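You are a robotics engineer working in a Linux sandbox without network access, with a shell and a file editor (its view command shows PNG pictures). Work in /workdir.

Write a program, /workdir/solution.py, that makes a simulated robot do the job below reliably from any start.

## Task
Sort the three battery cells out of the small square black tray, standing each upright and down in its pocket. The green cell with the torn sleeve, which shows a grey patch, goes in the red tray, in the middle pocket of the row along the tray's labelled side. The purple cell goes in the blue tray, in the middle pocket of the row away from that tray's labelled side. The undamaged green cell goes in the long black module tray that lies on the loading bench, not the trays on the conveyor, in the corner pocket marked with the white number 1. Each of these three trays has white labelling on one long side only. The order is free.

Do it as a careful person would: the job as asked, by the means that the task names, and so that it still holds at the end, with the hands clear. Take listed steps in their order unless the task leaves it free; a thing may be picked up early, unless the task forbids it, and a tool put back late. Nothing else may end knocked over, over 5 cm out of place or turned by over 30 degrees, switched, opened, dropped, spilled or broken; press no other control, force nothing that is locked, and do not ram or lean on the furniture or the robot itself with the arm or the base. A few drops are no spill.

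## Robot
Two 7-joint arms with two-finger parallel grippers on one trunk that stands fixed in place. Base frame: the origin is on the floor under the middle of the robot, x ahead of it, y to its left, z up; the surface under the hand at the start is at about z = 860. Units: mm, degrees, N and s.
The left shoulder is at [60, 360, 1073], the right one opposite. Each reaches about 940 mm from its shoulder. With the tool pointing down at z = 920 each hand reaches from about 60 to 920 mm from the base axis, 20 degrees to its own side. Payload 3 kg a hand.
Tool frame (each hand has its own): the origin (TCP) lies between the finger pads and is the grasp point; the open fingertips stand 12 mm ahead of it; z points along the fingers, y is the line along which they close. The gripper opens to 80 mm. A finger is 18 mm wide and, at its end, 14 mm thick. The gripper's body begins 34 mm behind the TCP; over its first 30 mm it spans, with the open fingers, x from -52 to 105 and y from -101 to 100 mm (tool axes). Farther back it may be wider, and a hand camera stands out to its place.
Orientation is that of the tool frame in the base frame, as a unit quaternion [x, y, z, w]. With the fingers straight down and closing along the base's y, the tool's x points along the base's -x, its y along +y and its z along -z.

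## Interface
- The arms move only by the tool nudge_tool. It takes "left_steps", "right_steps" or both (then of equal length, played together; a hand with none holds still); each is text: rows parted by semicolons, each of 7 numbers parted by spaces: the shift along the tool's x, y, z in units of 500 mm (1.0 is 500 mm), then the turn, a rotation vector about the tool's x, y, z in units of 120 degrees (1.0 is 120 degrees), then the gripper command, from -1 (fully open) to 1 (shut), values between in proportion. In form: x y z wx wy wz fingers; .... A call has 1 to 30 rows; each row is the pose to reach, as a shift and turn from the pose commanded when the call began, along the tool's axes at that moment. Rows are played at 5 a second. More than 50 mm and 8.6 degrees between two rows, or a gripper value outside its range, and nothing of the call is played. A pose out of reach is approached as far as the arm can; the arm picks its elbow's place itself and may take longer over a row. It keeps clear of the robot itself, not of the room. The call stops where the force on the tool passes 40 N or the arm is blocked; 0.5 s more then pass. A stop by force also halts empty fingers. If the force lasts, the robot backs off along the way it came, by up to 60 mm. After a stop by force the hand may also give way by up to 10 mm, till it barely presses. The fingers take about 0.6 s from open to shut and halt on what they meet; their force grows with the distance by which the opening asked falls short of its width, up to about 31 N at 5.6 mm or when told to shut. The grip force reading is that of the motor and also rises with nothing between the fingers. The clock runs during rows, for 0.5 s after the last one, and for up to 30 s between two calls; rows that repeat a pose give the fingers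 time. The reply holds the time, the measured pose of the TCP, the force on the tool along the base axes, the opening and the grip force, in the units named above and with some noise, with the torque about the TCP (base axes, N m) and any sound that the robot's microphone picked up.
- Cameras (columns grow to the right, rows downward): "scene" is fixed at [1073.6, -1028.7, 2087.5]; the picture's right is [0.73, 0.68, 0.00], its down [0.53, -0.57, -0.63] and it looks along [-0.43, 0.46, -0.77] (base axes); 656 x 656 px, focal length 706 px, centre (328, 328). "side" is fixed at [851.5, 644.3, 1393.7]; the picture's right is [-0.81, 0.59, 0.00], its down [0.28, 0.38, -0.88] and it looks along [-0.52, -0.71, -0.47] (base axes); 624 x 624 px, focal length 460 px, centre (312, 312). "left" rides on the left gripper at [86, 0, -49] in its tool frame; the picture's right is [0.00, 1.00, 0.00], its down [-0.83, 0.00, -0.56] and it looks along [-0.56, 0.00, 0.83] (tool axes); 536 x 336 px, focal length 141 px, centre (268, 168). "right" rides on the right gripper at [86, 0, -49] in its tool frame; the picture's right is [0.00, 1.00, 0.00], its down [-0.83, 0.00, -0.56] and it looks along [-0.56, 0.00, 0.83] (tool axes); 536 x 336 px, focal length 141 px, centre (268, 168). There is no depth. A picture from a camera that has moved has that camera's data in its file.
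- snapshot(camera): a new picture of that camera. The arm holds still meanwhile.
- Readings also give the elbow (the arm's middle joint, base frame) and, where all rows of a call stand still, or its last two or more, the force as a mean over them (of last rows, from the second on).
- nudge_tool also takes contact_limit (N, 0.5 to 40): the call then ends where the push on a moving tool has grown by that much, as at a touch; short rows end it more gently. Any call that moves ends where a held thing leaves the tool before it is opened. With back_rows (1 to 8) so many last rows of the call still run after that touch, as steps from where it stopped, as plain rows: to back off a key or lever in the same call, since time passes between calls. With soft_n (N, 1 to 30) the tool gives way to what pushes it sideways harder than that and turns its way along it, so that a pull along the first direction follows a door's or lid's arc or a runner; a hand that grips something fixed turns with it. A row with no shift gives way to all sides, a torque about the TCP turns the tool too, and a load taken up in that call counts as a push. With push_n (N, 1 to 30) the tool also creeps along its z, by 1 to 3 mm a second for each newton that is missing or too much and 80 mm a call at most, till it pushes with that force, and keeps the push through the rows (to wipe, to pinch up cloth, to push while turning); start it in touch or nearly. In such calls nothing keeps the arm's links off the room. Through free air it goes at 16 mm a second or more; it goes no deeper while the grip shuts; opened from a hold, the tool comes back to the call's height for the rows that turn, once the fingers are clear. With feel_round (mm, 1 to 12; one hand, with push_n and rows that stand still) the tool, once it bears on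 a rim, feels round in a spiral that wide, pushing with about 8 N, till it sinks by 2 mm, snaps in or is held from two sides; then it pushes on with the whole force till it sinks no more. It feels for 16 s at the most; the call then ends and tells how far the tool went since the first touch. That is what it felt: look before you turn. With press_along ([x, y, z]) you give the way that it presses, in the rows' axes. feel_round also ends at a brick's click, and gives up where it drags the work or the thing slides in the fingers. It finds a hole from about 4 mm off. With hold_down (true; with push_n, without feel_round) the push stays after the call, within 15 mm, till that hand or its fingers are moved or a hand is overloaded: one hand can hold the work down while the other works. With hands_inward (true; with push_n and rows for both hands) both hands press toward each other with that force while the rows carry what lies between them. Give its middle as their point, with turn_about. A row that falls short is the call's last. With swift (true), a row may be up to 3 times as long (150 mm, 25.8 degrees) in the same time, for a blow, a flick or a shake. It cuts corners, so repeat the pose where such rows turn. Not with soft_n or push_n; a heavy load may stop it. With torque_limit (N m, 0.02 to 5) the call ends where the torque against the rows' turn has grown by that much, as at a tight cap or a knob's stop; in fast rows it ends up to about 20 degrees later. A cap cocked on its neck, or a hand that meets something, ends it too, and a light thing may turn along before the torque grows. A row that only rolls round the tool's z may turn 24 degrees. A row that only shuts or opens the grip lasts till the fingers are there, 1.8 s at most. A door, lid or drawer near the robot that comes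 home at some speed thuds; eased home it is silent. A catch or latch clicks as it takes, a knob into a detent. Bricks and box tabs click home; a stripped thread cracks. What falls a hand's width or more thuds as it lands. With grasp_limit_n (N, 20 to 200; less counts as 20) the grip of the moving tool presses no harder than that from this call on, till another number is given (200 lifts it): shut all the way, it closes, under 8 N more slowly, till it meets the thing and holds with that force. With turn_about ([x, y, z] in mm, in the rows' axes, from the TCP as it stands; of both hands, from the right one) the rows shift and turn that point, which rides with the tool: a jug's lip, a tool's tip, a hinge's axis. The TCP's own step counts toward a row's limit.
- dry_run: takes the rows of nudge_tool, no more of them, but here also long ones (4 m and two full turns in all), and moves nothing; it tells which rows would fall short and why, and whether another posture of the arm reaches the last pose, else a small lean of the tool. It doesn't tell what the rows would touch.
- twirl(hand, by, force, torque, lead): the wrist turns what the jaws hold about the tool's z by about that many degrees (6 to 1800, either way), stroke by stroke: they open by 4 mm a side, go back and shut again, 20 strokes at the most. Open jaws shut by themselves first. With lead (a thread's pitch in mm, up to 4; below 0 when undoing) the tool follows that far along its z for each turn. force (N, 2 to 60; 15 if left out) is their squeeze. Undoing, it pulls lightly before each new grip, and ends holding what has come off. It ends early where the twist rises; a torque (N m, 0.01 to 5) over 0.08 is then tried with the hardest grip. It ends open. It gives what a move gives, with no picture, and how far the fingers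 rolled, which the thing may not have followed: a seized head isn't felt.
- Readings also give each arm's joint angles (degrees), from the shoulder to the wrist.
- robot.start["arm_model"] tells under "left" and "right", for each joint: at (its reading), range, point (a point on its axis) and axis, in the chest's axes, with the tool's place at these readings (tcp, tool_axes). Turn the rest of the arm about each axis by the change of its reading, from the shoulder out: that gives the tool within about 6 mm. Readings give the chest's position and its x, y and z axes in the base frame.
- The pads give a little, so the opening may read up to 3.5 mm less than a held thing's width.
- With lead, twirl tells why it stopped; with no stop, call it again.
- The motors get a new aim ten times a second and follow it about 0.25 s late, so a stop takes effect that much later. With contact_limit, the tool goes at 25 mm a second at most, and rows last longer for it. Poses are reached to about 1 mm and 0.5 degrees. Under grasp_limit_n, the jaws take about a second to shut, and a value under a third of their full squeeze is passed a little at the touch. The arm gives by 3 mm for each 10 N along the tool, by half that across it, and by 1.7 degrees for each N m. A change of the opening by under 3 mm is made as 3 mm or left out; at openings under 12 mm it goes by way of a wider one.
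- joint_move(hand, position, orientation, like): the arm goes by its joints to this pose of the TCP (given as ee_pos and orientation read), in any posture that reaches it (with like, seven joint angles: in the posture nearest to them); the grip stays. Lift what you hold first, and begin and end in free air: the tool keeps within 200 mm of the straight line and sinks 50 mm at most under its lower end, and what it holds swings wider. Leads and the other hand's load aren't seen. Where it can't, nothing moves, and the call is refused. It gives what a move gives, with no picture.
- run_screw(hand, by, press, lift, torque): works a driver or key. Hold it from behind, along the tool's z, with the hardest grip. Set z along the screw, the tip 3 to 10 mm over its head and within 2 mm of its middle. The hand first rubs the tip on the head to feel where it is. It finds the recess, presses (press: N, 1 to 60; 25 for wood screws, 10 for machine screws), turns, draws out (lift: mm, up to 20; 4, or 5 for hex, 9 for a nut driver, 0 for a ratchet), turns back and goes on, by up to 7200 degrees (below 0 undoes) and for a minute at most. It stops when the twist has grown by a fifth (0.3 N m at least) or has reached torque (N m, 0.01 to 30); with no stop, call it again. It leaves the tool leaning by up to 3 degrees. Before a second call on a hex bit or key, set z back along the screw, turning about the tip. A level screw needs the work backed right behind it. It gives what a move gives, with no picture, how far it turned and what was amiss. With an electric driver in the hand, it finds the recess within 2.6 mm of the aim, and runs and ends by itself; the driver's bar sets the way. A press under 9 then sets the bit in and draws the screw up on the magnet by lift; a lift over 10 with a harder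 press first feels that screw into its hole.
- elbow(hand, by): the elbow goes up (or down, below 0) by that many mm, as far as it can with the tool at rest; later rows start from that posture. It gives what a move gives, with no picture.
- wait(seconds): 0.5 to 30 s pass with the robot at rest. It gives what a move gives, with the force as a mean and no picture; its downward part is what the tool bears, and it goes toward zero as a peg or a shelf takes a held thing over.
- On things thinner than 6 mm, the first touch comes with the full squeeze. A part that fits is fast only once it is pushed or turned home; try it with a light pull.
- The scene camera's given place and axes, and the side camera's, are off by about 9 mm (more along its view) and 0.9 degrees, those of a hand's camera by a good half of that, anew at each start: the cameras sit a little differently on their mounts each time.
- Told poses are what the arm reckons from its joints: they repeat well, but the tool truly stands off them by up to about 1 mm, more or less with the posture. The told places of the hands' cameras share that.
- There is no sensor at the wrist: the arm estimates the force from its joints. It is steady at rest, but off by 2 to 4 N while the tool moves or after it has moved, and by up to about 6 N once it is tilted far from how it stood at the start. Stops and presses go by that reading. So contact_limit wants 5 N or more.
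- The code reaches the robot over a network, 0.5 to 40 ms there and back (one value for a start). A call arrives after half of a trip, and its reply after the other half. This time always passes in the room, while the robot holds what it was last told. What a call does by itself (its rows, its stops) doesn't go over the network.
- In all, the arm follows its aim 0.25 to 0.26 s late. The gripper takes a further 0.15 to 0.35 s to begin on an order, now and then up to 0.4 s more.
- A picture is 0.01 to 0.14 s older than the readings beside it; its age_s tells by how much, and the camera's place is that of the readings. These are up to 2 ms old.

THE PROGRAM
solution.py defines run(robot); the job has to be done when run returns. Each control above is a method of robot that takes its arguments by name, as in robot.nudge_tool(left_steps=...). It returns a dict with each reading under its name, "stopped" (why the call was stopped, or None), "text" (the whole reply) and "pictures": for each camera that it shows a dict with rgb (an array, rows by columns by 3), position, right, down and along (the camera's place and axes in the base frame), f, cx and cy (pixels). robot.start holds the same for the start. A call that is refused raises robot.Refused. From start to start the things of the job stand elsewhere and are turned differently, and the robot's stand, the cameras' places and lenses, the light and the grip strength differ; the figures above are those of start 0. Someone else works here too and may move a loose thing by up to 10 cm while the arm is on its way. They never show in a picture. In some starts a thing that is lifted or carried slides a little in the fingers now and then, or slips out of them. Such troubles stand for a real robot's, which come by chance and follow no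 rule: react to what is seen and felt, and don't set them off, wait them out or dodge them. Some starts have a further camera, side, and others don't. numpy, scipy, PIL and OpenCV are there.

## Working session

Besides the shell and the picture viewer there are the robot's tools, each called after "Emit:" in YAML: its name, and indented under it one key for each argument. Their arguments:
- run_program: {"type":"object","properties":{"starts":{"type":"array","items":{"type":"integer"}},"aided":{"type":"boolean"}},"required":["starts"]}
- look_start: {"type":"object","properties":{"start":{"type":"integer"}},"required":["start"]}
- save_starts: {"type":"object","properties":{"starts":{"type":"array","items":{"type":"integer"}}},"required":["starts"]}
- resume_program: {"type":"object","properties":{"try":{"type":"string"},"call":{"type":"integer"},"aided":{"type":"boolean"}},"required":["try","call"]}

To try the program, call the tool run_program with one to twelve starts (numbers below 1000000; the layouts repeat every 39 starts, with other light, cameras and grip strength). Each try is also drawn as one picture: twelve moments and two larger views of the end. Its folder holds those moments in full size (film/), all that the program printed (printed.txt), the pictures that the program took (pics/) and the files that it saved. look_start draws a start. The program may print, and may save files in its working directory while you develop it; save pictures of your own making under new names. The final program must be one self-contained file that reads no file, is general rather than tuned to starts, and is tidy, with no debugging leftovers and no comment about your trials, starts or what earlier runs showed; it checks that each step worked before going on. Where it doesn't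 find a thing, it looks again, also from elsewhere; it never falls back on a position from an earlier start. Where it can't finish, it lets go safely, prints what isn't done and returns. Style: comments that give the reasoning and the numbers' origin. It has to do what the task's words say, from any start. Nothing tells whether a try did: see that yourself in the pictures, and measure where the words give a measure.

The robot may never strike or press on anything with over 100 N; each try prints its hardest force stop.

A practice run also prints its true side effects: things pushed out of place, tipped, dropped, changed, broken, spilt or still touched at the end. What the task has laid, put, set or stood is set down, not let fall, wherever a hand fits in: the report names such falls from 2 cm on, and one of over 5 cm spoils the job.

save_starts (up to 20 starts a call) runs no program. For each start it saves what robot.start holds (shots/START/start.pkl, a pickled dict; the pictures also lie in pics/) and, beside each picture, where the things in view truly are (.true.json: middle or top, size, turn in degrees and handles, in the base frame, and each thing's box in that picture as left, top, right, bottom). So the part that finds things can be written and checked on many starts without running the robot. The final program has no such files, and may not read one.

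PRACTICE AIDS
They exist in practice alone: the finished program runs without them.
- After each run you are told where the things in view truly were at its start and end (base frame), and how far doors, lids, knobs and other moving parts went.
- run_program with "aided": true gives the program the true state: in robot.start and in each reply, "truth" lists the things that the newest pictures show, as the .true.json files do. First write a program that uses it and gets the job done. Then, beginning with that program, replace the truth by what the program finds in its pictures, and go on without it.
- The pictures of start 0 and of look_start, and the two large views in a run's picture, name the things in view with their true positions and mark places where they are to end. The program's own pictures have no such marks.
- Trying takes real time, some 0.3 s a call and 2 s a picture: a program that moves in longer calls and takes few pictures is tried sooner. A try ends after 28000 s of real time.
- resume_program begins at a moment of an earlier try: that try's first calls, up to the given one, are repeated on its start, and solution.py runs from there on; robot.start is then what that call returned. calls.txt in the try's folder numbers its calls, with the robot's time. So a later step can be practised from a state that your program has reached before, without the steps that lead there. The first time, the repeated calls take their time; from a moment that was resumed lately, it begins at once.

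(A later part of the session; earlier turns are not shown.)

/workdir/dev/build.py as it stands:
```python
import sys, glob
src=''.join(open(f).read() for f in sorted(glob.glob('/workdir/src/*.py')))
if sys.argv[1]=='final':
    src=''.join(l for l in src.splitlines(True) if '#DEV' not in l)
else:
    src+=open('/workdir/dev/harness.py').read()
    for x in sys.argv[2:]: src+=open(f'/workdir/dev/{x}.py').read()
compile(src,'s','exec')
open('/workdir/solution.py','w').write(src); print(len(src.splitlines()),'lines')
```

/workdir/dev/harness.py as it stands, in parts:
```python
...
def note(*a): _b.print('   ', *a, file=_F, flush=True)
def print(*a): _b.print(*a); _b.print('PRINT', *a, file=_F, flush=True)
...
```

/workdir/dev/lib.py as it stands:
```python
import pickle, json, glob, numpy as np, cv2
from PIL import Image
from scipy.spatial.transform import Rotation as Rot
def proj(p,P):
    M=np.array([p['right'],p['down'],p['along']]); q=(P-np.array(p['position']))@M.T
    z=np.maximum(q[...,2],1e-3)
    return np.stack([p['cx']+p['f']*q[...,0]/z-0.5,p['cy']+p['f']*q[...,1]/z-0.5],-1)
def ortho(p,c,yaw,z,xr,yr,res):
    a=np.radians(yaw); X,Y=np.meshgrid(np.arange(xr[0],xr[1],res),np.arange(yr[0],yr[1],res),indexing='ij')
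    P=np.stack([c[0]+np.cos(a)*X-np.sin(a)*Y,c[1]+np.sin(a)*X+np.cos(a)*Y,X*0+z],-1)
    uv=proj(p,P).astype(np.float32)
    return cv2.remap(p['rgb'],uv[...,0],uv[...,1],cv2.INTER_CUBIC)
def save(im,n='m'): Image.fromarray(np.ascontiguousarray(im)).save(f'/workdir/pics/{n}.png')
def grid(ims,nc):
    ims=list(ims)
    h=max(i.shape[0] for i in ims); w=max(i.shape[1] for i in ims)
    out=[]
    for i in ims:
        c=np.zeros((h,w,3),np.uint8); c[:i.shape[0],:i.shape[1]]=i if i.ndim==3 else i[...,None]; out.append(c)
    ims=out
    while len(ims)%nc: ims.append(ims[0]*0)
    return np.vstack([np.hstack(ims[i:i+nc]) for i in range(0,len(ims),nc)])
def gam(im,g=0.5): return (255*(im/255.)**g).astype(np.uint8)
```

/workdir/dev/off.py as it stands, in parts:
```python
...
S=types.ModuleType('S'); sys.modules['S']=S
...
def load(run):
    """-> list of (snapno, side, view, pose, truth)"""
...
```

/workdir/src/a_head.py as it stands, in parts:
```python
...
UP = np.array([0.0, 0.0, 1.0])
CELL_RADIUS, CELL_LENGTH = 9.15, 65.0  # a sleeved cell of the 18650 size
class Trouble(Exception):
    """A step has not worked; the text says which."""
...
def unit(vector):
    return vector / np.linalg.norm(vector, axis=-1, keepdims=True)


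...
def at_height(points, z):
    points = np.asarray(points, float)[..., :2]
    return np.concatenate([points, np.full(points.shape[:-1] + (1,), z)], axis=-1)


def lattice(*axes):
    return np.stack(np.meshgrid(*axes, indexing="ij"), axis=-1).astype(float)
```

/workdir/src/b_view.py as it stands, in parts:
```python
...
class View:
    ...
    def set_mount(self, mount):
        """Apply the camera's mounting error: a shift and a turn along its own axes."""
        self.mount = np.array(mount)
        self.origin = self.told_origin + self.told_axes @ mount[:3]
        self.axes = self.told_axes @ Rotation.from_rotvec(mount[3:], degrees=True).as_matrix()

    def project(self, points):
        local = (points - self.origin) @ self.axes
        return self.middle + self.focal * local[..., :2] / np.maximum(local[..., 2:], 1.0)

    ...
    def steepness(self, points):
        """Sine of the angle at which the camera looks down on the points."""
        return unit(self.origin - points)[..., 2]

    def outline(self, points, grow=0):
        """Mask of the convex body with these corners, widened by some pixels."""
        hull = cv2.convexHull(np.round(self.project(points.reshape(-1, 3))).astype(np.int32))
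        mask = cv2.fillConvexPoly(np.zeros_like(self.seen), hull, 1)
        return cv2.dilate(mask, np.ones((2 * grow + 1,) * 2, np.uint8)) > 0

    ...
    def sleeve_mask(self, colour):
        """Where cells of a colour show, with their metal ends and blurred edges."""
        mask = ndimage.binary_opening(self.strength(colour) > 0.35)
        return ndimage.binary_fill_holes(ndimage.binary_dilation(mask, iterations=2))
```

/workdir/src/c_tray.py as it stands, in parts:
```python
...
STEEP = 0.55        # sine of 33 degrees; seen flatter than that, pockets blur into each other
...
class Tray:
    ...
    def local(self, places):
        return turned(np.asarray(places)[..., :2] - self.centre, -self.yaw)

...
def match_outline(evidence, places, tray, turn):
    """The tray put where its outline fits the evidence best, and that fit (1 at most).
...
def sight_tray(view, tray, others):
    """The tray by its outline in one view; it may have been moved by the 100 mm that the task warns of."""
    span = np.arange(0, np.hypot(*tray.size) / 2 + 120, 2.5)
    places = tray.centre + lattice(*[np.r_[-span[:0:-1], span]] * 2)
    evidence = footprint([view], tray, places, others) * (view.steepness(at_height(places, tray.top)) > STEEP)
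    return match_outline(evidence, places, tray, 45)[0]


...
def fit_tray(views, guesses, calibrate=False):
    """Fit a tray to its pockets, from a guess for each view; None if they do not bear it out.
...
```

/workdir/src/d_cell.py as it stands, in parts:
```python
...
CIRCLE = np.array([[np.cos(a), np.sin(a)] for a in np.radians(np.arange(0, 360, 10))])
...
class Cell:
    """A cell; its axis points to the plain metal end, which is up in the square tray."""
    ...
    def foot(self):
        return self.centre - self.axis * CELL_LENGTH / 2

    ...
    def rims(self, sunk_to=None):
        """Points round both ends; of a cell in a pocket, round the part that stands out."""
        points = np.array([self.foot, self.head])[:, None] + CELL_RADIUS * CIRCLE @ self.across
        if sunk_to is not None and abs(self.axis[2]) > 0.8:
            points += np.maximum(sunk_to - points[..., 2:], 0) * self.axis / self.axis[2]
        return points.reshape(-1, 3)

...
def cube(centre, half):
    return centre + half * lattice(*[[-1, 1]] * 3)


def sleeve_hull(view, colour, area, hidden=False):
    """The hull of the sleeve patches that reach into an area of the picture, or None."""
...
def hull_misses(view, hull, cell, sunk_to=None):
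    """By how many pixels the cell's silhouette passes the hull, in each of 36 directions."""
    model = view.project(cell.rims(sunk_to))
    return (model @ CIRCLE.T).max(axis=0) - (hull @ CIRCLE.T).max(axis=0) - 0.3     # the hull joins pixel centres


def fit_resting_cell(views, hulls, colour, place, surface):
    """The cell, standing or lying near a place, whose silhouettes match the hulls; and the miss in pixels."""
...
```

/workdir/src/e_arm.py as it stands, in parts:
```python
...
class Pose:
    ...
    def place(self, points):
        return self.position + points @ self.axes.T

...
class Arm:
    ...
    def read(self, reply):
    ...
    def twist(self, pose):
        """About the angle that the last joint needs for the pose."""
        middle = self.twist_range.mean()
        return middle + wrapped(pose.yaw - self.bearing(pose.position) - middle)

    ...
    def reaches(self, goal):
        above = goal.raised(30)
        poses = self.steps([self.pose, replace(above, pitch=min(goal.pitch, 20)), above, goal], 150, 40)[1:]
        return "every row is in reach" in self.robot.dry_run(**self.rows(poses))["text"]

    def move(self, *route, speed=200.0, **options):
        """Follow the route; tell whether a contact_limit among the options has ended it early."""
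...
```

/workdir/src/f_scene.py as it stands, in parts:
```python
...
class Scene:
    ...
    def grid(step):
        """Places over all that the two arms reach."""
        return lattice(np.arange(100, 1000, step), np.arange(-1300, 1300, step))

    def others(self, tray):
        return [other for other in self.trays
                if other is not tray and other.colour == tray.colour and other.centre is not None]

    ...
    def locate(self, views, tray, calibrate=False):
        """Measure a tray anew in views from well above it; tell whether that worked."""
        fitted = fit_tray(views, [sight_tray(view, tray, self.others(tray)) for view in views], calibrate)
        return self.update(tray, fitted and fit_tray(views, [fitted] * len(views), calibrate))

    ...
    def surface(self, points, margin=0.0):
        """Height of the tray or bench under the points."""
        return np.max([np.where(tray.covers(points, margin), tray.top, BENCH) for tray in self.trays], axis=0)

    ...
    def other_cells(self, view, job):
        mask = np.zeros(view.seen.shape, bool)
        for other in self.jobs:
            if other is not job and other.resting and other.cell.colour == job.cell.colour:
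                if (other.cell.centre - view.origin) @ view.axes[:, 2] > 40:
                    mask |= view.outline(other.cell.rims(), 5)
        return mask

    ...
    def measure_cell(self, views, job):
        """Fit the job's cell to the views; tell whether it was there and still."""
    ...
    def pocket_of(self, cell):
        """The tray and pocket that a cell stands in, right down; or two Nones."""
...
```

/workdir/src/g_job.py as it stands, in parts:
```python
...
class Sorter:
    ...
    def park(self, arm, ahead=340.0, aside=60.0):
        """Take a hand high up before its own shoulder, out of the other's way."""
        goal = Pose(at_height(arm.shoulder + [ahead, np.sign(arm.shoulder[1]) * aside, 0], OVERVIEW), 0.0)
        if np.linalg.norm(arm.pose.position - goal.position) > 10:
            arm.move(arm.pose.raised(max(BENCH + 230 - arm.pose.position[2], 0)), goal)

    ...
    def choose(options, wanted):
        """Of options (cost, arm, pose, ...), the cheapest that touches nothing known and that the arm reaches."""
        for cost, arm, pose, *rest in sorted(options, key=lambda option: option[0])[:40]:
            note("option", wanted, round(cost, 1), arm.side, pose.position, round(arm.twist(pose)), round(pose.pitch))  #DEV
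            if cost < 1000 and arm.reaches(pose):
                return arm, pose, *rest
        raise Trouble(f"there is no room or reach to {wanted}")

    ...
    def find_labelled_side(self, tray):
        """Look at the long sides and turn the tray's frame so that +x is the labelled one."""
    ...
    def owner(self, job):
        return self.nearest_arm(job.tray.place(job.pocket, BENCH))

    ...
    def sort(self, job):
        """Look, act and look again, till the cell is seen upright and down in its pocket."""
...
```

View /workdir/pics/m.png

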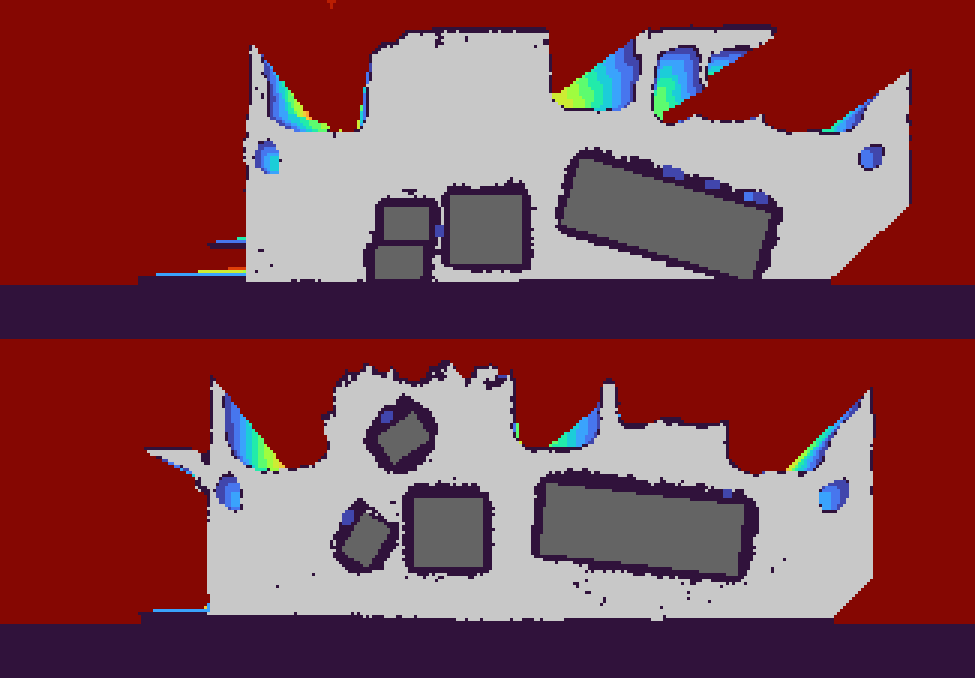

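```bash
cd /workdir && cat > dev/ed.py <<'E'
def edit(name,*pairs):
    import glob
    p=glob.glob(f'/workdir/src/{name}*.py')[0]; s=open(p).read()
    for a,b in zip(pairs[::2],pairs[1::2]):
        if isinstance(a,tuple):
            i=s.index(a[0]); j=s.index(a[1],i+1) if a[1] else len(s); s=s[:i]+b+s[j:]
        else:
            assert s.count(a)==1,(s.count(a),a); s=s.replace(a,b)
    open(p,'w').write(s)
E
cd dev && python3 - <<'E'
from ed import edit
edit('c_',('def sight_tray','def pocket_marks'),'''def sight_tray(views, tray, others):
    """The tray by its outline; it may have been moved by the 100 mm that the task warns of."""
    span = np.arange(0, np.hypot(*tray.size) / 2 + 120, 2.5)
    places = tray.centre + lattice(*[np.r_[-span[:0:-1], span]] * 2)
    return match_outline(footprint(views, tray, places, others, STEEP), places, tray, 45)[0]


''',
"def footprint(views, tray, places, others):","def footprint(views, tray, places, others, flattest=0.0):",
'''        weight = np.isfinite(value) * view.steepness(at_height(places, tray.top)) ** 4
''','''        steepness = view.steepness(at_height(places, tray.top))
        weight = (np.isfinite(value) & (steepness > flattest)) * steepness ** 4
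''')
edit('d_',('def standing_cells','def bare_sectors'),'''def cell_in(tray, pocket, colour):
    return Cell(colour, tray.place(pocket, tray.floor + CELL_LENGTH / 2))


def standing_cells(views, tray, colour):
    """The cells of a colour in the tray: one by one, the silhouette that is best filled with that colour."""
    masks = np.array([view.sleeve_mask(colour) for view in views])
    cells = [cell_in(tray, pocket, colour) for pocket in tray.pockets]
    shapes = [np.array([view.outline(cell.rims(tray.top)) & (view.seen > 0) for view in views]) for cell in cells]
    found = []
    while True:
        filled = [masks[shape].sum() / (shape.sum() + 30) for shape in shapes]
        note("standing", colour, np.sort(filled)[-3:])  #DEV
        if max(filled) < 0.5:       # the torn sleeve still fills two thirds
            return found
        found.append(cells[np.argmax(filled)])
        masks &= ~shapes[np.argmax(filled)]


''')
edit('f_','''        fitted = fit_tray(views, [sight_tray(view, tray, self.others(tray)) for view in views], calibrate)
''','''        others = self.others(tray)
        if calibrate:       # the views do not agree with each other yet
            guesses = [sight_tray([view], tray, others) for view in views]
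        else:
            guesses = [sight_tray(views, tray, others)] * len(views)
        fitted = fit_tray(views, guesses, calibrate)
''',
"def refine(self, view, tray, leeway):","def refine(self, view, tray, pocket, leeway):",
"np.linalg.norm(fitted.local(view.origin) - tray.local(view.origin))","np.linalg.norm(fitted.place(pocket, 0) - tray.place(pocket, 0))",
('    def measure_cell','    def free_spots'),'''    def measure_cell(self, views, job):
        """Fit the job's cell to the views; tell whether it was there and still."""
        sightings = [self.sightings(view, job) for view in views]
        job.resting = False
        if not all(sightings):
            return False
        job.cell = replace(job.cell, centre=sightings[-1][0])
        hulls = [sleeve_hull(view, job.cell.colour, view.outline(cube(places[0], 45)), self.other_cells(view, job))
                 for view, places in zip(views, sightings)]
        if all(hull is not None for hull in hulls):
            cell = self.cell_in_pocket(views, hulls, job.cell) or self.loose_cell(views, hulls, job.cell)
            job.cell, job.resting = cell or job.cell, cell is not None
        return job.resting

    def cell_in_pocket(self, views, hulls, rough):
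        """The cell standing right down in a pocket near the rough one, if its silhouettes show just that.

        On the rim it would stand 13 mm higher, or some 6 pixels off. A sleeve
        with a patch missing may fall short of the silhouette but not pass it.
        """
        def mismatch(tray, cell):
            misses = np.array([hull_misses(view, hull, cell, tray.top) for view, hull in zip(views, hulls)])
            return max(np.median(np.abs(misses), axis=1).max(), -np.percentile(misses, 10, axis=1).min() / 2)

        cells = [(tray, cell_in(tray, pocket, rough.colour)) for tray in self.trays
                 for pocket in tray.pockets[np.linalg.norm(tray.pockets - tray.local(rough.centre), axis=1) < 80]]
        best = min(cells, key=lambda pair: mismatch(*pair), default=None)
        note("in pocket", best and (best[1].centre, round(mismatch(*best), 2)))  #DEV
        return best[1] if best and mismatch(*best) < 2.0 else None

    def loose_cell(self, views, hulls, rough):
        """The cell in any pose. Its distance is what the pictures tell worst, so it is put on what lies under it."""
        cell, miss = fit_resting_cell(views, hulls, rough)
        points = cell.skin()
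        gap = np.min(points[:, 2] - self.surface(points, -3))
        note("cell fit", cell.centre, cell.axis, round(miss, 2), round(gap, 1))  #DEV
        if miss > 1.0 or not -15 < gap < 50:
            return None
        sight = np.mean([view.origin for view in views], axis=0) - cell.centre
        if -4 < gap < 8:        # beyond that it is sunk in a pocket's mouth, or lies on some other thing
            cell.centre = cell.centre - gap * sight / sight[2]
        if abs(cell.axis[2]) > 0.99 and abs(cell.centre[2] - CELL_LENGTH / 2 - self.surface(cell.centre)) < 3:
            return Cell(cell.colour, at_height(cell.centre, self.surface(cell.centre) + CELL_LENGTH / 2))
        return replace(cell, axis=cell.axis if cell.axis[2] >= 0 else -cell.axis)

''',
'''    done: bool = False
''','''
    @property
    def done(self):
        goal = cell_in(self.tray, self.pocket, self.cell.colour)
        return self.resting and np.linalg.norm(self.cell.head - goal.head) < 3
''')
edit('d_',('def fit_resting_cell','def side_edges'),'''def fit_resting_cell(views, hulls, rough):
    """The cell, standing or lying near a rough one, whose silhouettes match the hulls; and the miss in pixels."""
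    best = (np.inf, None)
    for axis in [UP, *at_height(CIRCLE[:18:4], 0.0)]:
        guess = replace(rough, axis=axis)
        fit = least_squares(lambda change, start=guess: np.concatenate([
            hull_misses(view, hull, start.nudged(change)) for view, hull in zip(views, hulls)]),
            np.zeros(5), loss="soft_l1", max_nfev=25, ftol=1e-3)
        if np.abs(fit.fun).mean() < best[0]:
            best = (np.abs(fit.fun).mean(), guess.nudged(fit.x))
    return best[1], best[0]


''','''    def nudged(self''','''    def skin(self):
        return np.linspace(*self.rims().reshape(2, -1, 3)[:, ::2], 14).reshape(-1, 3)

    def nudged(self''')
edit('g_','''        for other in self.arms:
            if other is not arm:
                self.park(other)
        arm.move(*self.route''','''        arm.move(*self.route''',
('    @staticmethod\n    def choose','    def nearest_arm'),'''    def choose(self, options, wanted):
        """Of options (cost, arm, pose, ...), the cheapest that touches nothing known and that the arm reaches."""
        options = sorted((option for option in options if option[0] < 1000), key=lambda option: option[0])
        for cost, arm, pose, *rest in options[:40]:
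            note("option", wanted, round(cost, 1), arm.side, pose.position, round(arm.twist(pose)), round(pose.pitch))  #DEV
            self.park(self.arms[arm is self.arms[0]])
            if arm.reaches(pose):
                return arm, pose, *rest
        raise Trouble(f"there is no room or reach to {wanted}")

''',
"def look_down(self, arm, place, twists):","def look_down(self, arm, place, twists, lowest=145):",
"for rise in (145, 185, 230)]) for twist in twists]","for rise in (lowest, 185, 230)]) for twist in twists]",
"views = self.look_down(arm, tray.centre, (-75, 0, 75))","views = self.look_down(arm, tray.centre, [0], 185) + self.look_down(arm, tray.centre, (-80, 0, 80), 105)",
"self.scene.refine(view, tray, leeway)","self.scene.refine(view, tray, job.pocket, leeway)",
"sighted = sight_tray(view, tray","sighted = sight_tray([view], tray",
'''                tray, pocket = self.scene.pocket_of(job.cell)
                job.done = tray is job.tray and np.allclose(pocket, job.pocket) and job.cell.tilt < 90
''','',
'''        self.find_labelled_side(job.tray)
''','''        self.find_labelled_side(job.tray)
        self.locate(self.owner(job), job.tray, job.pocket)
''')
E
cat > sum.sh <<'E'
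#!/bin/bash
# compact digest of dbg.txt
for d in /workdir/runs/$1*; do echo "== $(basename $d)"; grep -E "$2" $d/dbg.txt | cut -c1-${3:-150}; done
E
chmod +x sum.sh; python3 build.py dev
```

```text
1335 lines
```

Emit:
run_program:
  starts: [0,2,5,7]
  aided: true

```text
start 0: the program ran to its end; ended at 461 s after 416 calls; force stops 0; side effects: none; picture: runs/010_start0/film.png
truly, at the start (base frame, mm): torn battery cell middle [383.0, -23.0, 898.0], turned -179.0 degrees; reject tray middle front pocket top [350.0, 239.0, 864.0], turned -59.0 degrees; purple battery cell middle [528.0, -23.0, 898.0], turned 178.0 degrees; sample tray middle back pocket top [552.0, 256.0, 864.0], turned -138.0 degrees; green battery cell middle [373.0, -147.0, 898.0], turned 180.0 degrees; module tray front left corner pocket top [628.0, -875.0, 866.0], turned 21.0 degrees; sample tray middle [539.0, 244.0, 873.0], turned -138.0 degrees; spare tray middle [450.0, -85.0, 870.0], turned 180.0 degrees; reject tray middle [341.0, 254.0, 873.0], turned -59.0 degrees; tester contact pin middle [806.0, 355.0, 1026.0], slid to -0.0 (shut 0.0, open 4.0); tester contact lid middle [817.0, 355.0, 1004.0], turned to 100.0 degrees (shut 0.0, open 100.0); kitchen scale tare button middle [759.0, -395.0, 879.0], slid to -0.0 (shut 0.0, open 2.0)
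truly, at the end (base frame, mm): torn battery cell middle [350.0, 239.0, 896.0], turned 176.0 degrees; reject tray middle front pocket top [350.0, 239.0, 864.0], turned -59.0 degrees; purple battery cell middle [553.0, 255.0, 896.0], turned 178.0 degrees; sample tray middle back pocket top [552.0, 256.0, 864.0], turned -138.0 degrees; green battery cell middle [628.0, -875.0, 898.0], turned 120.0 degrees; module tray front left corner pocket top [628.0, -875.0, 866.0], turned 22.0 degrees; reject tray middle [341.0, 254.0, 873.0], turned -59.0 degrees; sample tray middle [539.0, 244.0, 873.0], turned -138.0 degrees; module tray middle [480.0, -681.0, 870.0], turned 22.0 degrees; tester power switch middle [724.0, 451.0, 912.0], turned to 0.0 degrees (shut 0.0, open 90.0); tester contact pin middle [806.0, 355.0, 1026.0], slid to -0.0 (shut 0.0, open 4.0)
truly, parts that move: tester contact pin slides from 0 (shut) to 4 (open) mm: -0 at the start, -0 to -0 on the way, -0 at the end; tester contact lid turns from 0 (shut) to 100 (open) degrees: 100 at the start, 100 to 100 on the way, 100 at the end; kitchen scale tare button slides from 0 (shut) to 2 (open) mm: -0 at the start, -0 to -0 on the way, -0 at the end; tester power switch turns from 0 (shut) to 90 (open) degrees: 0 at the start, 0 to 0 on the way, 0 at the end; charger start button slides from 0 (shut) to 4 (open) mm: -0 at the start, -0 to -0 on the way, -0 at the end; charger mode switch turns from -60 (shut) to 60 (open) degrees: 0 at the start, 0 to 0 on the way, 0 at the end; scan button slides from 0 (shut) to 4 (open) mm: -0 at the start, -0 to -0 on the way, -0 at the end; charger lid turns from 0 (shut) to 100 (open) degrees: 100 at the start, 100 to 100 on the way, 100 at the end
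torn green cell: the cell has left the fingers; looking again
Not done: the torn green cell: it is nowhere to be seen on the bench
The purple cell stands in its pocket of the blue tray.
The undamaged green cell stands in its pocket of the module tray.

start 2: the program ran to its end; ended at 231 s after 200 calls; force stops 0; side effects: none; picture: runs/010_start2/film.png
truly, at the start (base frame, mm): torn battery cell middle [417.0, 162.0, 898.0], turned -179.0 degrees; reject tray middle front pocket top [452.0, 306.0, 864.0], turned -121.0 degrees; purple battery cell middle [561.0, 161.0, 898.0], turned 178.0 degrees; sample tray middle back pocket top [747.0, 231.0, 864.0], turned -147.0 degrees; green battery cell middle [406.0, 38.0, 898.0], turned 180.0 degrees; module tray front left corner pocket top [455.0, -183.0, 866.0], turned 174.0 degrees; reject tray middle [461.0, 322.0, 873.0], turned -121.0 degrees; spare tray middle [483.0, 100.0, 870.0], turned 180.0 degrees; kitchen scale middle [845.0, -190.0, 869.0], turned -90.0 degrees; sample tray middle [732.0, 221.0, 873.0], turned -147.0 degrees; module tray middle [496.0, -423.0, 870.0], turned 174.0 degrees
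truly, at the end (base frame, mm): torn battery cell middle [452.0, 305.0, 896.0], turned -180.0 degrees; reject tray middle front pocket top [452.0, 306.0, 864.0], turned -121.0 degrees; purple battery cell middle [748.0, 231.0, 896.0], turned 178.0 degrees; sample tray middle back pocket top [747.0, 231.0, 864.0], turned -146.0 degrees; green battery cell middle [455.0, -182.0, 898.0], turned -180.0 degrees; module tray front left corner pocket top [455.0, -183.0, 866.0], turned 174.0 degrees; module tray middle [496.0, -423.0, 870.0], turned 174.0 degrees; reject tray middle [461.0, 322.0, 873.0], turned -121.0 degrees
truly, parts that move: tester contact lid turns from 0 (shut) to 100 (open) degrees: 100 at the start, 100 to 100 on the way, 100 at the end; tester power switch turns from 0 (shut) to 90 (open) degrees: 0 at the start, 0 to 0 on the way, 0 at the end; kitchen scale tare button slides from 0 (shut) to 2 (open) mm: -0 at the start, -0 to -0 on the way, -0 at the end
The torn green cell stands in its pocket of the red tray.
The purple cell stands in its pocket of the blue tray.
The undamaged green cell stands in its pocket of the module tray.

start 5: the program ran to its end; ended at 244 s after 204 calls; force stops 0; side effects: none; picture: runs/010_start5/film.png
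truly, at the start (base frame, mm): torn battery cell middle [385.0, -38.0, 898.0], turned -179.0 degrees; reject tray middle front pocket top [405.0, 266.0, 864.0], turned 62.0 degrees; purple battery cell middle [530.0, -38.0, 898.0], turned 178.0 degrees; sample tray middle back pocket top [544.0, 95.0, 864.0], turned -14.0 degrees; green battery cell middle [375.0, -162.0, 898.0], turned 180.0 degrees; module tray front left corner pocket top [489.0, -941.0, 866.0], turned -23.0 degrees; sample tray middle [561.0, 91.0, 873.0], turned -14.0 degrees; spare tray middle [452.0, -100.0, 870.0], turned 180.0 degrees; reject tray middle [397.0, 250.0, 873.0], turned 62.0 degrees; kitchen scale tare button middle [809.0, -445.0, 879.0], slid to -0.0 (shut 0.0, open 2.0); module tray middle [517.0, -699.0, 870.0], turned -23.0 degrees; scan button middle [834.0, -610.0, 890.0], slid to -0.0 (shut 0.0, open 4.0); kitchen scale middle [895.0, -390.0, 869.0], turned -90.0 degrees; code reader middle [840.0, -610.0, 876.0], turned -180.0 degrees
truly, at the end (base frame, mm): torn battery cell middle [407.0, 265.0, 896.0], turned -180.0 degrees; reject tray middle front pocket top [407.0, 265.0, 864.0], turned 62.0 degrees; purple battery cell middle [544.0, 95.0, 896.0], turned 178.0 degrees; sample tray middle back pocket top [544.0, 95.0, 864.0], turned -14.0 degrees; green battery cell middle [490.0, -941.0, 898.0], turned -180.0 degrees; module tray front left corner pocket top [489.0, -941.0, 866.0], turned -22.0 degrees; reject tray middle [398.0, 249.0, 873.0], turned 62.0 degrees; module tray middle [517.0, -699.0, 870.0], turned -22.0 degrees
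truly, parts that move: kitchen scale tare button slides from 0 (shut) to 2 (open) mm: -0 at the start, -0 to -0 on the way, -0 at the end; scan button slides from 0 (shut) to 4 (open) mm: -0 at the start, -0 to -0 on the way, -0 at the end; tester power switch turns from 0 (shut) to 90 (open) degrees: 0 at the start, 0 to 0 on the way, 0 at the end; tester contact lid turns from 0 (shut) to 100 (open) degrees: 100 at the start, 100 to 100 on the way, 100 at the end; charger start button slides from 0 (shut) to 4 (open) mm: -0 at the start, -0 to -0 on the way, -0 at the end; charger mode switch turns from -60 (shut) to 60 (open) degrees: 0 at the start, 0 to 0 on the way, 0 at the end; charger lid turns from 0 (shut) to 100 (open) degrees: 100 at the start, 100 to 100 on the way, 100 at the end
The torn green cell stands in its pocket of the red tray.
The purple cell stands in its pocket of the blue tray.
The undamaged green cell stands in its pocket of the module tray.

start 7: the program ran to its end; ended at 34 s after 25 calls; force stops 0; side effects: none; picture: runs/010_start7/film.png
truly, at the start (base frame, mm): torn battery cell middle [434.0, 300.0, 898.0], turned -179.0 degrees; reject tray middle front pocket top [390.0, 599.0, 864.0], turned 51.0 degrees; purple battery cell middle [578.0, 299.0, 898.0], turned 178.0 degrees; sample tray middle back pocket top [669.0, 438.0, 864.0], turned -136.0 degrees; green battery cell middle [423.0, 176.0, 898.0], turned 180.0 degrees; module tray front left corner pocket top [570.0, -576.0, 866.0], turned 4.0 degrees; reject tray middle [378.0, 585.0, 873.0], turned 51.0 degrees; sample tray middle [656.0, 426.0, 873.0], turned -136.0 degrees; spare tray middle [500.0, 238.0, 870.0], turned 180.0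 degrees; tester power switch middle [774.0, 651.0, 912.0], turned to 0.0 degrees (shut 0.0, open 90.0); tester contact lid middle [867.0, 555.0, 1004.0], turned to 100.0 degrees (shut 0.0, open 100.0)
truly, at the end (base frame, mm): torn battery cell middle [434.0, 300.0, 898.0], turned -179.0 degrees; reject tray middle front pocket top [390.0, 599.0, 864.0], turned 51.0 degrees; purple battery cell middle [578.0, 299.0, 898.0], turned 178.0 degrees; sample tray middle back pocket top [669.0, 438.0, 864.0], turned -136.0 degrees; green battery cell middle [423.0, 176.0, 898.0], turned 180.0 degrees; module tray front left corner pocket top [570.0, -576.0, 866.0], turned 4.0 degrees; spare tray middle [500.0, 238.0, 870.0], turned 180.0 degrees; reject tray middle [378.0, 585.0, 873.0], turned 51.0 degrees; sample tray middle [656.0, 426.0, 873.0], turned -136.0 degrees
truly, parts that move: tester power switch turns from 0 (shut) to 90 (open) degrees: 0 at the start, 0 to 0 on the way, 0 at the end; tester contact lid turns from 0 (shut) to 100 (open) degrees: 100 at the start, 100 to 100 on the way, 100 at the end
No cell is sorted: the right arm has fallen short
```

```bash
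cd /workdir; tail -9 runs/010_start7/dbg.txt | cut -c1-200; grep -n -m1 -B12 -A8 'PRINT torn' runs/010_start0/dbg.txt | cut -c1-190; sed -n '/PRINT torn/,/PRINT Not/p' runs/010_start0/dbg.txt | grep -E 'TRUE torn|cell fit|in pocket|ring|touch' | uniq | cut -c1-150 | head -30;  dev/sum.sh 010 'touch|label|standing|bare' 60 | paste -sd' ' | tr -s ' '
```

```text
20 L 11 t 23.5 [380.0, 587.7, 965.6] F [-1.7, -0.3, 0.9] w 80.1 0.0  
22 SNAP 6 left
    fit_tray red tray 0.15 [6, 6, 6, 6] [ 0.88 -2.64 -0.05 -2.67  0.62  0.43  0.19 -0.04 -0.02]
    fit_tray red tray 0.16 [6, 6, 6, 6] [ 0.   -0.    0.   -2.66  0.63  0.43  0.19 -0.04 -0.02]
    option look 46.2 right [ 500.  240. 1045.] 0 0
23 L 19 t 29.3 [400.2, 420.6, 1179.8] F [-0.7, 3.0, 0.6] w 80.1 0.1  
25 R 22 t 33.8 [496.7, 231.9, 1179.2] F [-1.9, -2.0, -0.6] w 80.1 0.0  
PRINT No cell is sorted: the right arm has fallen short
    cpu 3.027719119
91-74 L 2 t 78.3 [383.0, -23.1, 963.3] F [-0.2, -0.6, 1.7] w 44.1 0.0  
92-75 L 10 t 80.8 [382.6, -22.7, 915.3] F [-1.1, -1.1, 2.6] w 44.1 0.1 ['contact_limit'] 
93-76 L 3 t 82.0 [382.5, -22.8, 910.3] F [-0.1, -1.3, 1.2] w 44.1 0.0 ['contact_limit'] 
94-77 L 2 t 83.3 [382.6, -22.8, 910.3] F [-0.1, -1.4, 1.4] w 17.7 30.8  
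95-78 L 3 t 84.4 [382.8, -23.2, 939.4] F [0.3, -1.0, -0.1] w 18.2 0.1  
96-    TRUE torn battery cell [384.0, -23.0, 899.0] 176.0 0
97-80 SNAP 19 left
98-    held fit 0.29 0.63
99-    hold [-0.67  0.   44.3 ] [ 0.13  0.41 73.48] -0.4
100-    option set the cell in 2.7 left [349.9  238.04 937.48] -27 0
101-82 L 22 t 86.7 [381.9, -16.7, 974.5] F [1.3, -1.9, 1.7] w 0.0 24.5  stopped in row 4 (left hand): the held thing left the tool; the commanded pose is now the measured one
102-    TRUE torn battery cell [384.0, -23.0, 898.0] 176.0 0
103:PRINT torn green cell: the cell has left the fingers; looking again
104-83 L 2 t 88.2 [381.7, -16.7, 974.3] F [1.2, -1.4, 1.2] w 44.1 0.0  
105-84 L 1 t 88.9 [381.6, -16.6, 990.6] F [-1.5, -1.0, 0.1] w 44.1 0.1  
106-85 L 2 t 90.6 [381.5, -16.5, 990.6] F [-1.5, -1.0, -0.1] w 80.0 0.1  
107-    option look 40.8 right [ 381.9  -16.7 1005. ] 45 0
108-86 L 15 t 94.2 [401.5, 420.4, 1179.0] F [-0.8, -2.8, 0.3] w 80.0 0.0  
109-88 R 17 t 98.1 [382.2, -16.2, 1006.8] F [-1.6, -0.6, 0.7] w 80.0 0.1  
110-90 SNAP 20 right
111-    option look 40.8 right [ 381.9  -16.7 1005. ] -45 0
    in pocket (array([383.56, -24.09, 898.5 ]), np.float64(1.0))
    ring [1.26 1.26 1.26 1.26 1.25 1.24 1.23 1.22 1.21 1.19 1.17 1.15]
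    TRUE torn battery cell [383.0, -24.0, 899.0] 175.0 0
    TRUE torn battery cell [383.0, -24.0, 928.0] 176.0 0
    TRUE torn battery cell [352.0, 215.0, 933.0] 175.0 0
    TRUE torn battery cell [350.0, 238.0, 933.0] 175.0 0
    TRUE torn battery cell [350.0, 238.0, 934.0] 175.0 0
    TRUE torn battery cell [349.0, 239.0, 924.0] 175.0 0
    TRUE torn battery cell [350.0, 239.0, 897.0] 175.0 0
    touch 4.7806921315896034e-05
    TRUE torn battery cell [350.0, 239.0, 896.0] 176.0 0
    in pocket (array([349.94, 238.35, 896.5 ]), np.float64(2.66))
    cell fit [357.25 238.1  886.22] [-0.22  0.12  0.97] 3.56 -33.5
    in pocket (array([349.75, 238.33, 896.5 ]), np.float64(2.49))
    cell fit [358.22 239.9  893.43] [ 0.31  0.06 -0.95] 3.01 -26.3
    in pocket (array([349.92, 238.28, 896.5 ]), np.float64(2.52))
    cell fit [354.45 233.96 887.58] [-0.03  0.23  0.97] 3.98 -32.1
    in pocket (array([349.9 , 238.39, 896.5 ]), np.float64(8.06))
    cell fit [358.82 239.26 875.04] [-0.28 -0.01  0.96] 4.98 -44.7
    in pocket (array([349.84, 238.54, 896.5 ]), np.float64(2.91))
    cell fit [359.92 239.81 892.66] [-0.35 -0.05  0.94] 3.55 -27.0
    in pocket (array([349.84, 238.25, 896.5 ]), np.float64(2.91))
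    cell fit [358.62 238.36 892.54] [-0.31 -0.01  0.95] 3.34 -27.2
    in pocket (array([350.04, 238.32, 896.5 ]), np.float64(2.46))
    cell fit [358.52 239.67 893.29] [-0.3  -0.05  0.95] 2.94 -26.4
    in pocket (array([349.88, 238.16, 896.5 ]), np.float64(2.4))
    cell fit [354.21 233.8  887.54] [-0.02  0.23  0.97] 3.89 -32.2
    in pocket (array([350.01, 238.21, 896.5 ]), np.float64(7.12))
    cell fit [356.98 243.03 891.41] [ 0.22  0.34 -0.91] 4.31 -28.0
    in pocket (array([349.82, 238.42, 896.5 ]), np.float64(2.97))
== 010_start0 standing green [0.22 0.69 0.75] standing green [0.1 0.18 0.69] standing green [0.04 0.04 0.04] standing purple [0.28 0.37 0.94] standing purple [0.03 0.04 0.07] bare [ 0 12] [[0. 0. 0. nan nan 0. 0. 0. 0 label red tray -1 0.0 100 touch 4.7806921315896034e-05 label blue tray -1 0.482 100 touch 21.99995109811971 label module tray -1 0.0 231 touch 14.599860794184565 == 010_start2 standing green [0.32 0.78 0.79] standing green [0.1 0.32 0.78] standing green [0.06 0.06 0.07] standing purple [0.13 0.51 0.95] standing purple [0.03 0.03 0.1 ] bare [8 0] [[0. 0. 0. 0. 0. 0. 0. 0. na label red tray -1 0.469 100 touch 0.3011518399517854 label blue tray -1 0.552 100 touch 0.1010948065180628 label module tray -1 0.401 223 touch -0.39999999999997726 == 010_start5 standing green [0.19 0.6 0.86] standing green [0.05 0.18 0.6 ] standing green [0.04 0.05 0.06] standing purple [0.29 0.42 0.94] standing purple [0.06 0.06 0.11] bare [12 0] [[ nan nan nan nan nan nan nan nan label red tray -1 0.0 100 touch 0.00010218483396329248 label blue tray -1 0.0 100 touch -0.0008658642559566943 label module tray -1 0.002 232 touch 0.000595763166757024 == 010_start7
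```

```bash
cd /workdir/dev && grep -n 'SNAP' ../runs/010_start0/dbg.txt | awk -F: '$1>150 && $1<200' | head -5; grep -m3 fit_tray ../runs/010_start0/dbg.txt; cat > t9.py <<'E'
from off import *
log=pickle.load(open('/workdir/runs/010_start7/log.pkl','rb')); print(log[25][2]['text'][:400])
V=load('010_start0'); ims=[]
for v in V[1:]:
    t=v.T['torn battery cell']
    if v.side=='left' and t['centre'][1]>230 and t['centre'][2]<900 and v.width>70 and len(ims)<8:
        v.set_mount(np.array([5.2,2.5,7,0,.07,0]))
        c=S.Cell('green',np.array(t['centre'])+[0,0,.5]); h=S.sleeve_hull(v,'green',v.outline(S.cube(c.centre,45)))
        u=np.round(v.project(c.centre)).astype(int)-35
        im=cv2.resize(v.raw['rgb'][u[1]:u[1]+70,u[0]:u[0]+70],None,fx=5,fy=5,interpolation=cv2.INTER_CUBIC)
        cv2.polylines(im,[((h-u+.5)*5).astype(np.int32)],True,(255,255,0))
        cv2.polylines(im,[cv2.convexHull(((v.project(c.rims(886))-u+.5)*5).astype(np.int32))],True,(0,0,255))
        ims.append(im)
save(grid(ims,4))
E
python3 t9.py
```

```text
152:119 SNAP 26 left
161:126 SNAP 27 left
164:130 SNAP 28 left
171:134 SNAP 29 left
174:138 SNAP 30 left
    fit_tray red tray 0.2 [6, 6, 6, 6] [7.25 5.45 0.64 4.87 3.62 6.8  0.3  0.21 0.09]
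    fit_tray red tray 0.19 [6, 6, 6, 6] [-0.01 -0.    0.01  4.92  3.66  6.79  0.31  0.2   0.08]
    fit_tray square tray 0.52 [44, 44, 45, 45] [ 4.81  1.61 -0.71 -2.45  3.11  4.98  0.71  0.23  0.22]
clock: 33.8
left_ee_pos: [400.4, 420.9, 1179.5]
left_orientation: [0.002, 1.0, 0.0, 0.0]
left_force: [-2.4, -0.3, 0.0]
left_ft_torque: [0.14, -0.15, -0.16]
left_grip_width: 80.1
left_grip_force: 0.0
left_joint angles: [3.0, -39.7, -9.9, 138.7, -6.3, 80.7, -3.8]
left_elbow: [-78.2, 381.1, 1367.9]
right_ee_pos: [496.7, 231.9, 1179.2]
right_orientation: [-0.449, 0.894, -0.001, 0.0]
right_force: [-1.9
```

View /workdir/pics/m.png

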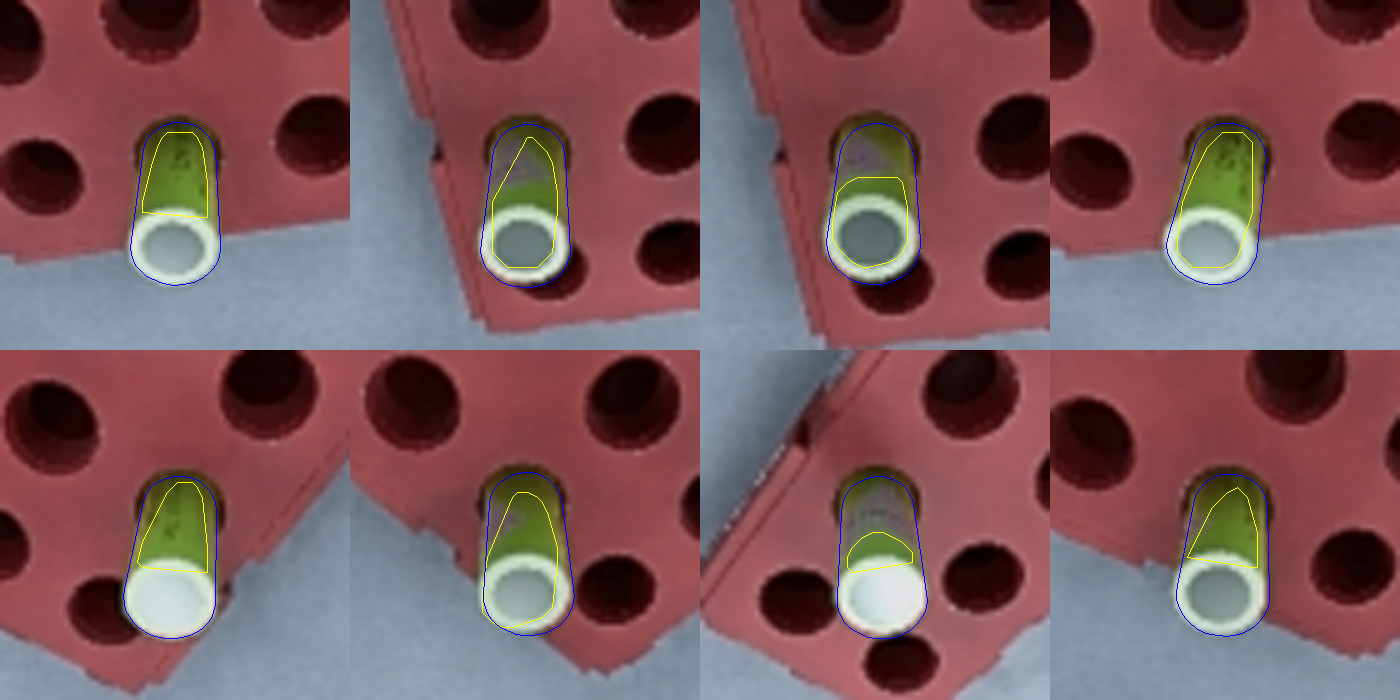

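```bash
cd /workdir/dev && python3 - <<'E'
from ed import edit
edit('b_',('        if colour == "green":','        if colour == "purple":'),'''        if colour == "green":       # the bench is 15 % bluer than white; the last term keeps teal out
            return (green - 1.15 * blue - 4 * np.maximum(blue - red, 0)) / 0.5
''',('    def sleeve_mask',None),'''    def sleeve_core(self, colour):
        """Pixels that surely show a sleeve. Yellow is left out here alone, since a red tray tints green that way."""
        return ndimage.binary_opening((self.strength(colour) > 0.35) & (self.rgb.argmax(axis=2) > 0))

    def sleeve_mask(self, colour):
        """Where cells of a colour show, with their blurred edges."""
        return ndimage.binary_fill_holes(ndimage.binary_dilation(self.sleeve_core(colour), iterations=2))

''')
edit('d_',('def sleeve_hull','def fit_resting_cell'),'''def sleeve_hull(view, colour, area, hidden=False):
    """The hull of the sleeve patches that reach into an area of the picture, or None."""
    labels, _ = ndimage.label(view.sleeve_core(colour) & ~np.asarray(hidden))
    core = np.isin(labels, labels[area & (labels > 0)])
    if core.sum() < 15:
        return None
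    strength = np.where(hidden, 0, cv2.GaussianBlur(np.maximum(view.strength(colour), 0), (0, 0), 0.7))
    inside = strength > np.maximum(0.5 * ndimage.maximum_filter(strength, 5), 0.2)     # an edge is where it has halved
    whole = ndimage.binary_dilation(core & inside, iterations=12, mask=inside)
    return cv2.convexHull(cv2.findNonZero(whole.astype(np.uint8)))[:, 0].astype(float)


def hull_misses(view, hull, cell, sunk_to=None):
    """By how many pixels the cell's silhouette passes the hull, in each of 36 directions.

    The hull may lack the end that faces the camera, which can glare white;
    in a pocket, it may lack all under the top 10 mm, where a torn sleeve is grey.
    """
    rims = cell.rims()
    outward = np.tile(CIRCLE @ cell.across, (2, 1))
    sure = rims if sunk_to is None else cell.rims(rims[:, 2].max() - 10)
    # Rim points on the far side are drawn in to the line between the two that the sight grazes.
    sight = view.origin - cell.centre
    sight -= (sight @ cell.axis) * cell.axis
    beyond = np.maximum(CELL_RADIUS / np.linalg.norm(sight) - outward @ unit(sight), 0)
    sure = sure + CELL_RADIUS * np.outer(beyond, unit(sight))
    least, most, shown = ((pixels @ CIRCLE.T).max(axis=0)
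                          for pixels in (view.project(sure), view.project(cell.rims(sunk_to)), hull))
    return np.clip(shown + 0.3, least, most) - shown - 0.3      # the hull joins pixel centres


''',
'''def side_edges''','''def stood_cell(views, hulls, rough, surface):
    """The same for a cell that is known to stand, which leaves only its place to fit."""
    def cell(place):
        return Cell(rough.colour, at_height(place, surface + CELL_LENGTH / 2))

    return cell(least_squares(lambda place: np.concatenate([
        hull_misses(view, hull, cell(place)) for view, hull in zip(views, hulls)]), rough.centre[:2], loss="soft_l1").x)


def side_edges''',
"hull_misses(view, hull, expected.nudged(change), surface) / 4","hull_misses(view, hull, expected.nudged(change), sunk_to) / 4",
'''    def strain(cell):''','''    sunk_to = surface if expected.foot[2] < surface else None

    def strain(cell):''',
"        return None\n\n    sunk_to","        return None\n    sunk_to")
edit('f_',"return Cell(cell.colour, at_height(cell.centre, self.surface(cell.centre) + CELL_LENGTH / 2))","return stood_cell(views, hulls, cell, self.surface(cell.centre))",
('        """The cell standing right down','        cells = [(tray'),'''        """The cell standing right down in a pocket near the rough one, if its silhouettes show just that."""
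        def mismatch(tray, cell):
            return max(np.abs(hull_misses(view, hull, cell, tray.top)).mean() for view, hull in zip(views, hulls))

''',"mismatch(*best) < 2.0","mismatch(*best) < 1.2")
edit('e_','''        if self.held is not None and self.width < 14:       # a held cell reads 17 mm or more
''','''        # On a cell the fingers stay 17 mm apart or more, and squeeze with 20 N or more.
        if self.held and (self.width < 14 or reply[f"{self.side}_grip_force"] < 5):
''')
edit('g_',"def park(self, arm, ahead=340.0, aside=60.0):","def park(self, arm, ahead=330.0, aside=260.0):")
E
cat > t10.py <<'E'
from off import *
import re
S.note=lambda *a:None
def mounts(run):
    L=[l for l in open(glob.glob(f'/workdir/runs/{run}')[0]+'/dbg.txt') if 'fit_tray' in l and len(l.split('[')[-1].split())>=9]
    f=lambda l:np.array([float(x) for x in l.split('[')[-1].strip(' ]\n').split()])[3:]
    return {'left':f(L[1]),'right':f(L[3])}
if __name__=='__main__':
  for run in sys.argv[1:]:
    V=load(run); M=mounts(run); res={}
    for v in V[3:]:
        v.set_mount(M[v.side])
        for n,col in(('torn','green'),('purple','purple'),('green','green')):
            t=v.T[n+' battery cell']; c=S.Cell(col,np.array(t['centre'])+[0,0,.5])
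            if v.width<70 or t['tilt']>5 or np.linalg.norm((c.centre-v.pose.position)[:2])>20: continue
            top=886 if c.centre[2]<897.6 else 880
            h=S.sleeve_hull(v,col,v.outline(S.cube(c.centre,45)))
            f=lambda d:np.abs(S.hull_misses(v,h,S.Cell(col,c.centre+d),top)).mean()
            res.setdefault(n,[]).append('none' if h is None else f'{f(0):.1f}/{f([0,0,-13]):.1f}/{f([0,0,13]):.1f}')
    for n in res: print(run,n,' '.join(res[n][:16]))
E
python3 t10.py 009_start6 010_start0 010_start2 010_start5
```

```text
009_start6 torn 1.9/0.9/3.0 17.6/19.8/15.0 16.0/19.1/15.6 1.3/0.6/3.8 2.1/0.4/4.6 0.9/1.6/2.7 1.0/0.8/3.5
009_start6 purple 1.0/3.1/1.7 1.4/3.6/1.4 1.1/4.7/3.8 0.5/2.7/0.8 0.5/2.7/1.0
009_start6 green 0.2/0.8/0.6 0.6/2.1/0.3 0.3/3.8/2.8 0.9/3.0/0.6 0.7/1.5/2.3
010_start0 torn 0.9/1.0/3.3 18.8/21.1/16.1 21.1/24.7/19.0 1.9/0.8/4.4 1.5/0.8/4.2 2.6/1.5/7.1 18.4/21.9/16.8 1.8/0.2/4.4 2.0/0.3/4.6 0.5/0.8/2.7 1.5/0.3/4.1 1.7/0.3/4.2 1.7/0.7/4.2 1.9/1.4/4.4 1.7/0.4/4.2 1.7/0.3/4.3
010_start0 purple 0.9/3.2/0.8 0.7/2.8/1.5 0.6/4.4/3.3 0.3/2.5/1.1 0.1/2.2/1.3
010_start0 green 1.4/0.6/4.1 1.8/0.6/4.5 2.4/1.4/7.3
010_start2 torn 18.6/20.9/16.4 2.2/0.8/4.8 32.5/36.0/31.4 0.8/1.4/3.2 0.9/1.5/2.7
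010_start2 purple 0.8/3.1/1.4 0.5/2.8/1.5 0.6/4.4/3.7 0.2/2.4/1.3 0.4/2.7/1.2
010_start2 green 1.1/0.5/3.8 1.2/1.3/3.4 0.8/2.6/4.9 1.8/0.5/4.4 1.2/0.2/3.8
010_start5 torn 17.5/19.8/14.9 0.6/2.8/1.5 16.0/19.7/13.8 0.7/2.5/2.3 0.6/2.2/2.3
010_start5 purple 0.9/3.2/1.8 0.6/2.8/1.6 0.9/4.3/4.1 0.5/2.7/1.9 0.5/2.6/1.3
010_start5 green 1.8/0.6/4.2 0.5/0.7/3.1 0.7/2.9/4.5 2.3/0.5/4.9 2.0/0.4/4.6
```

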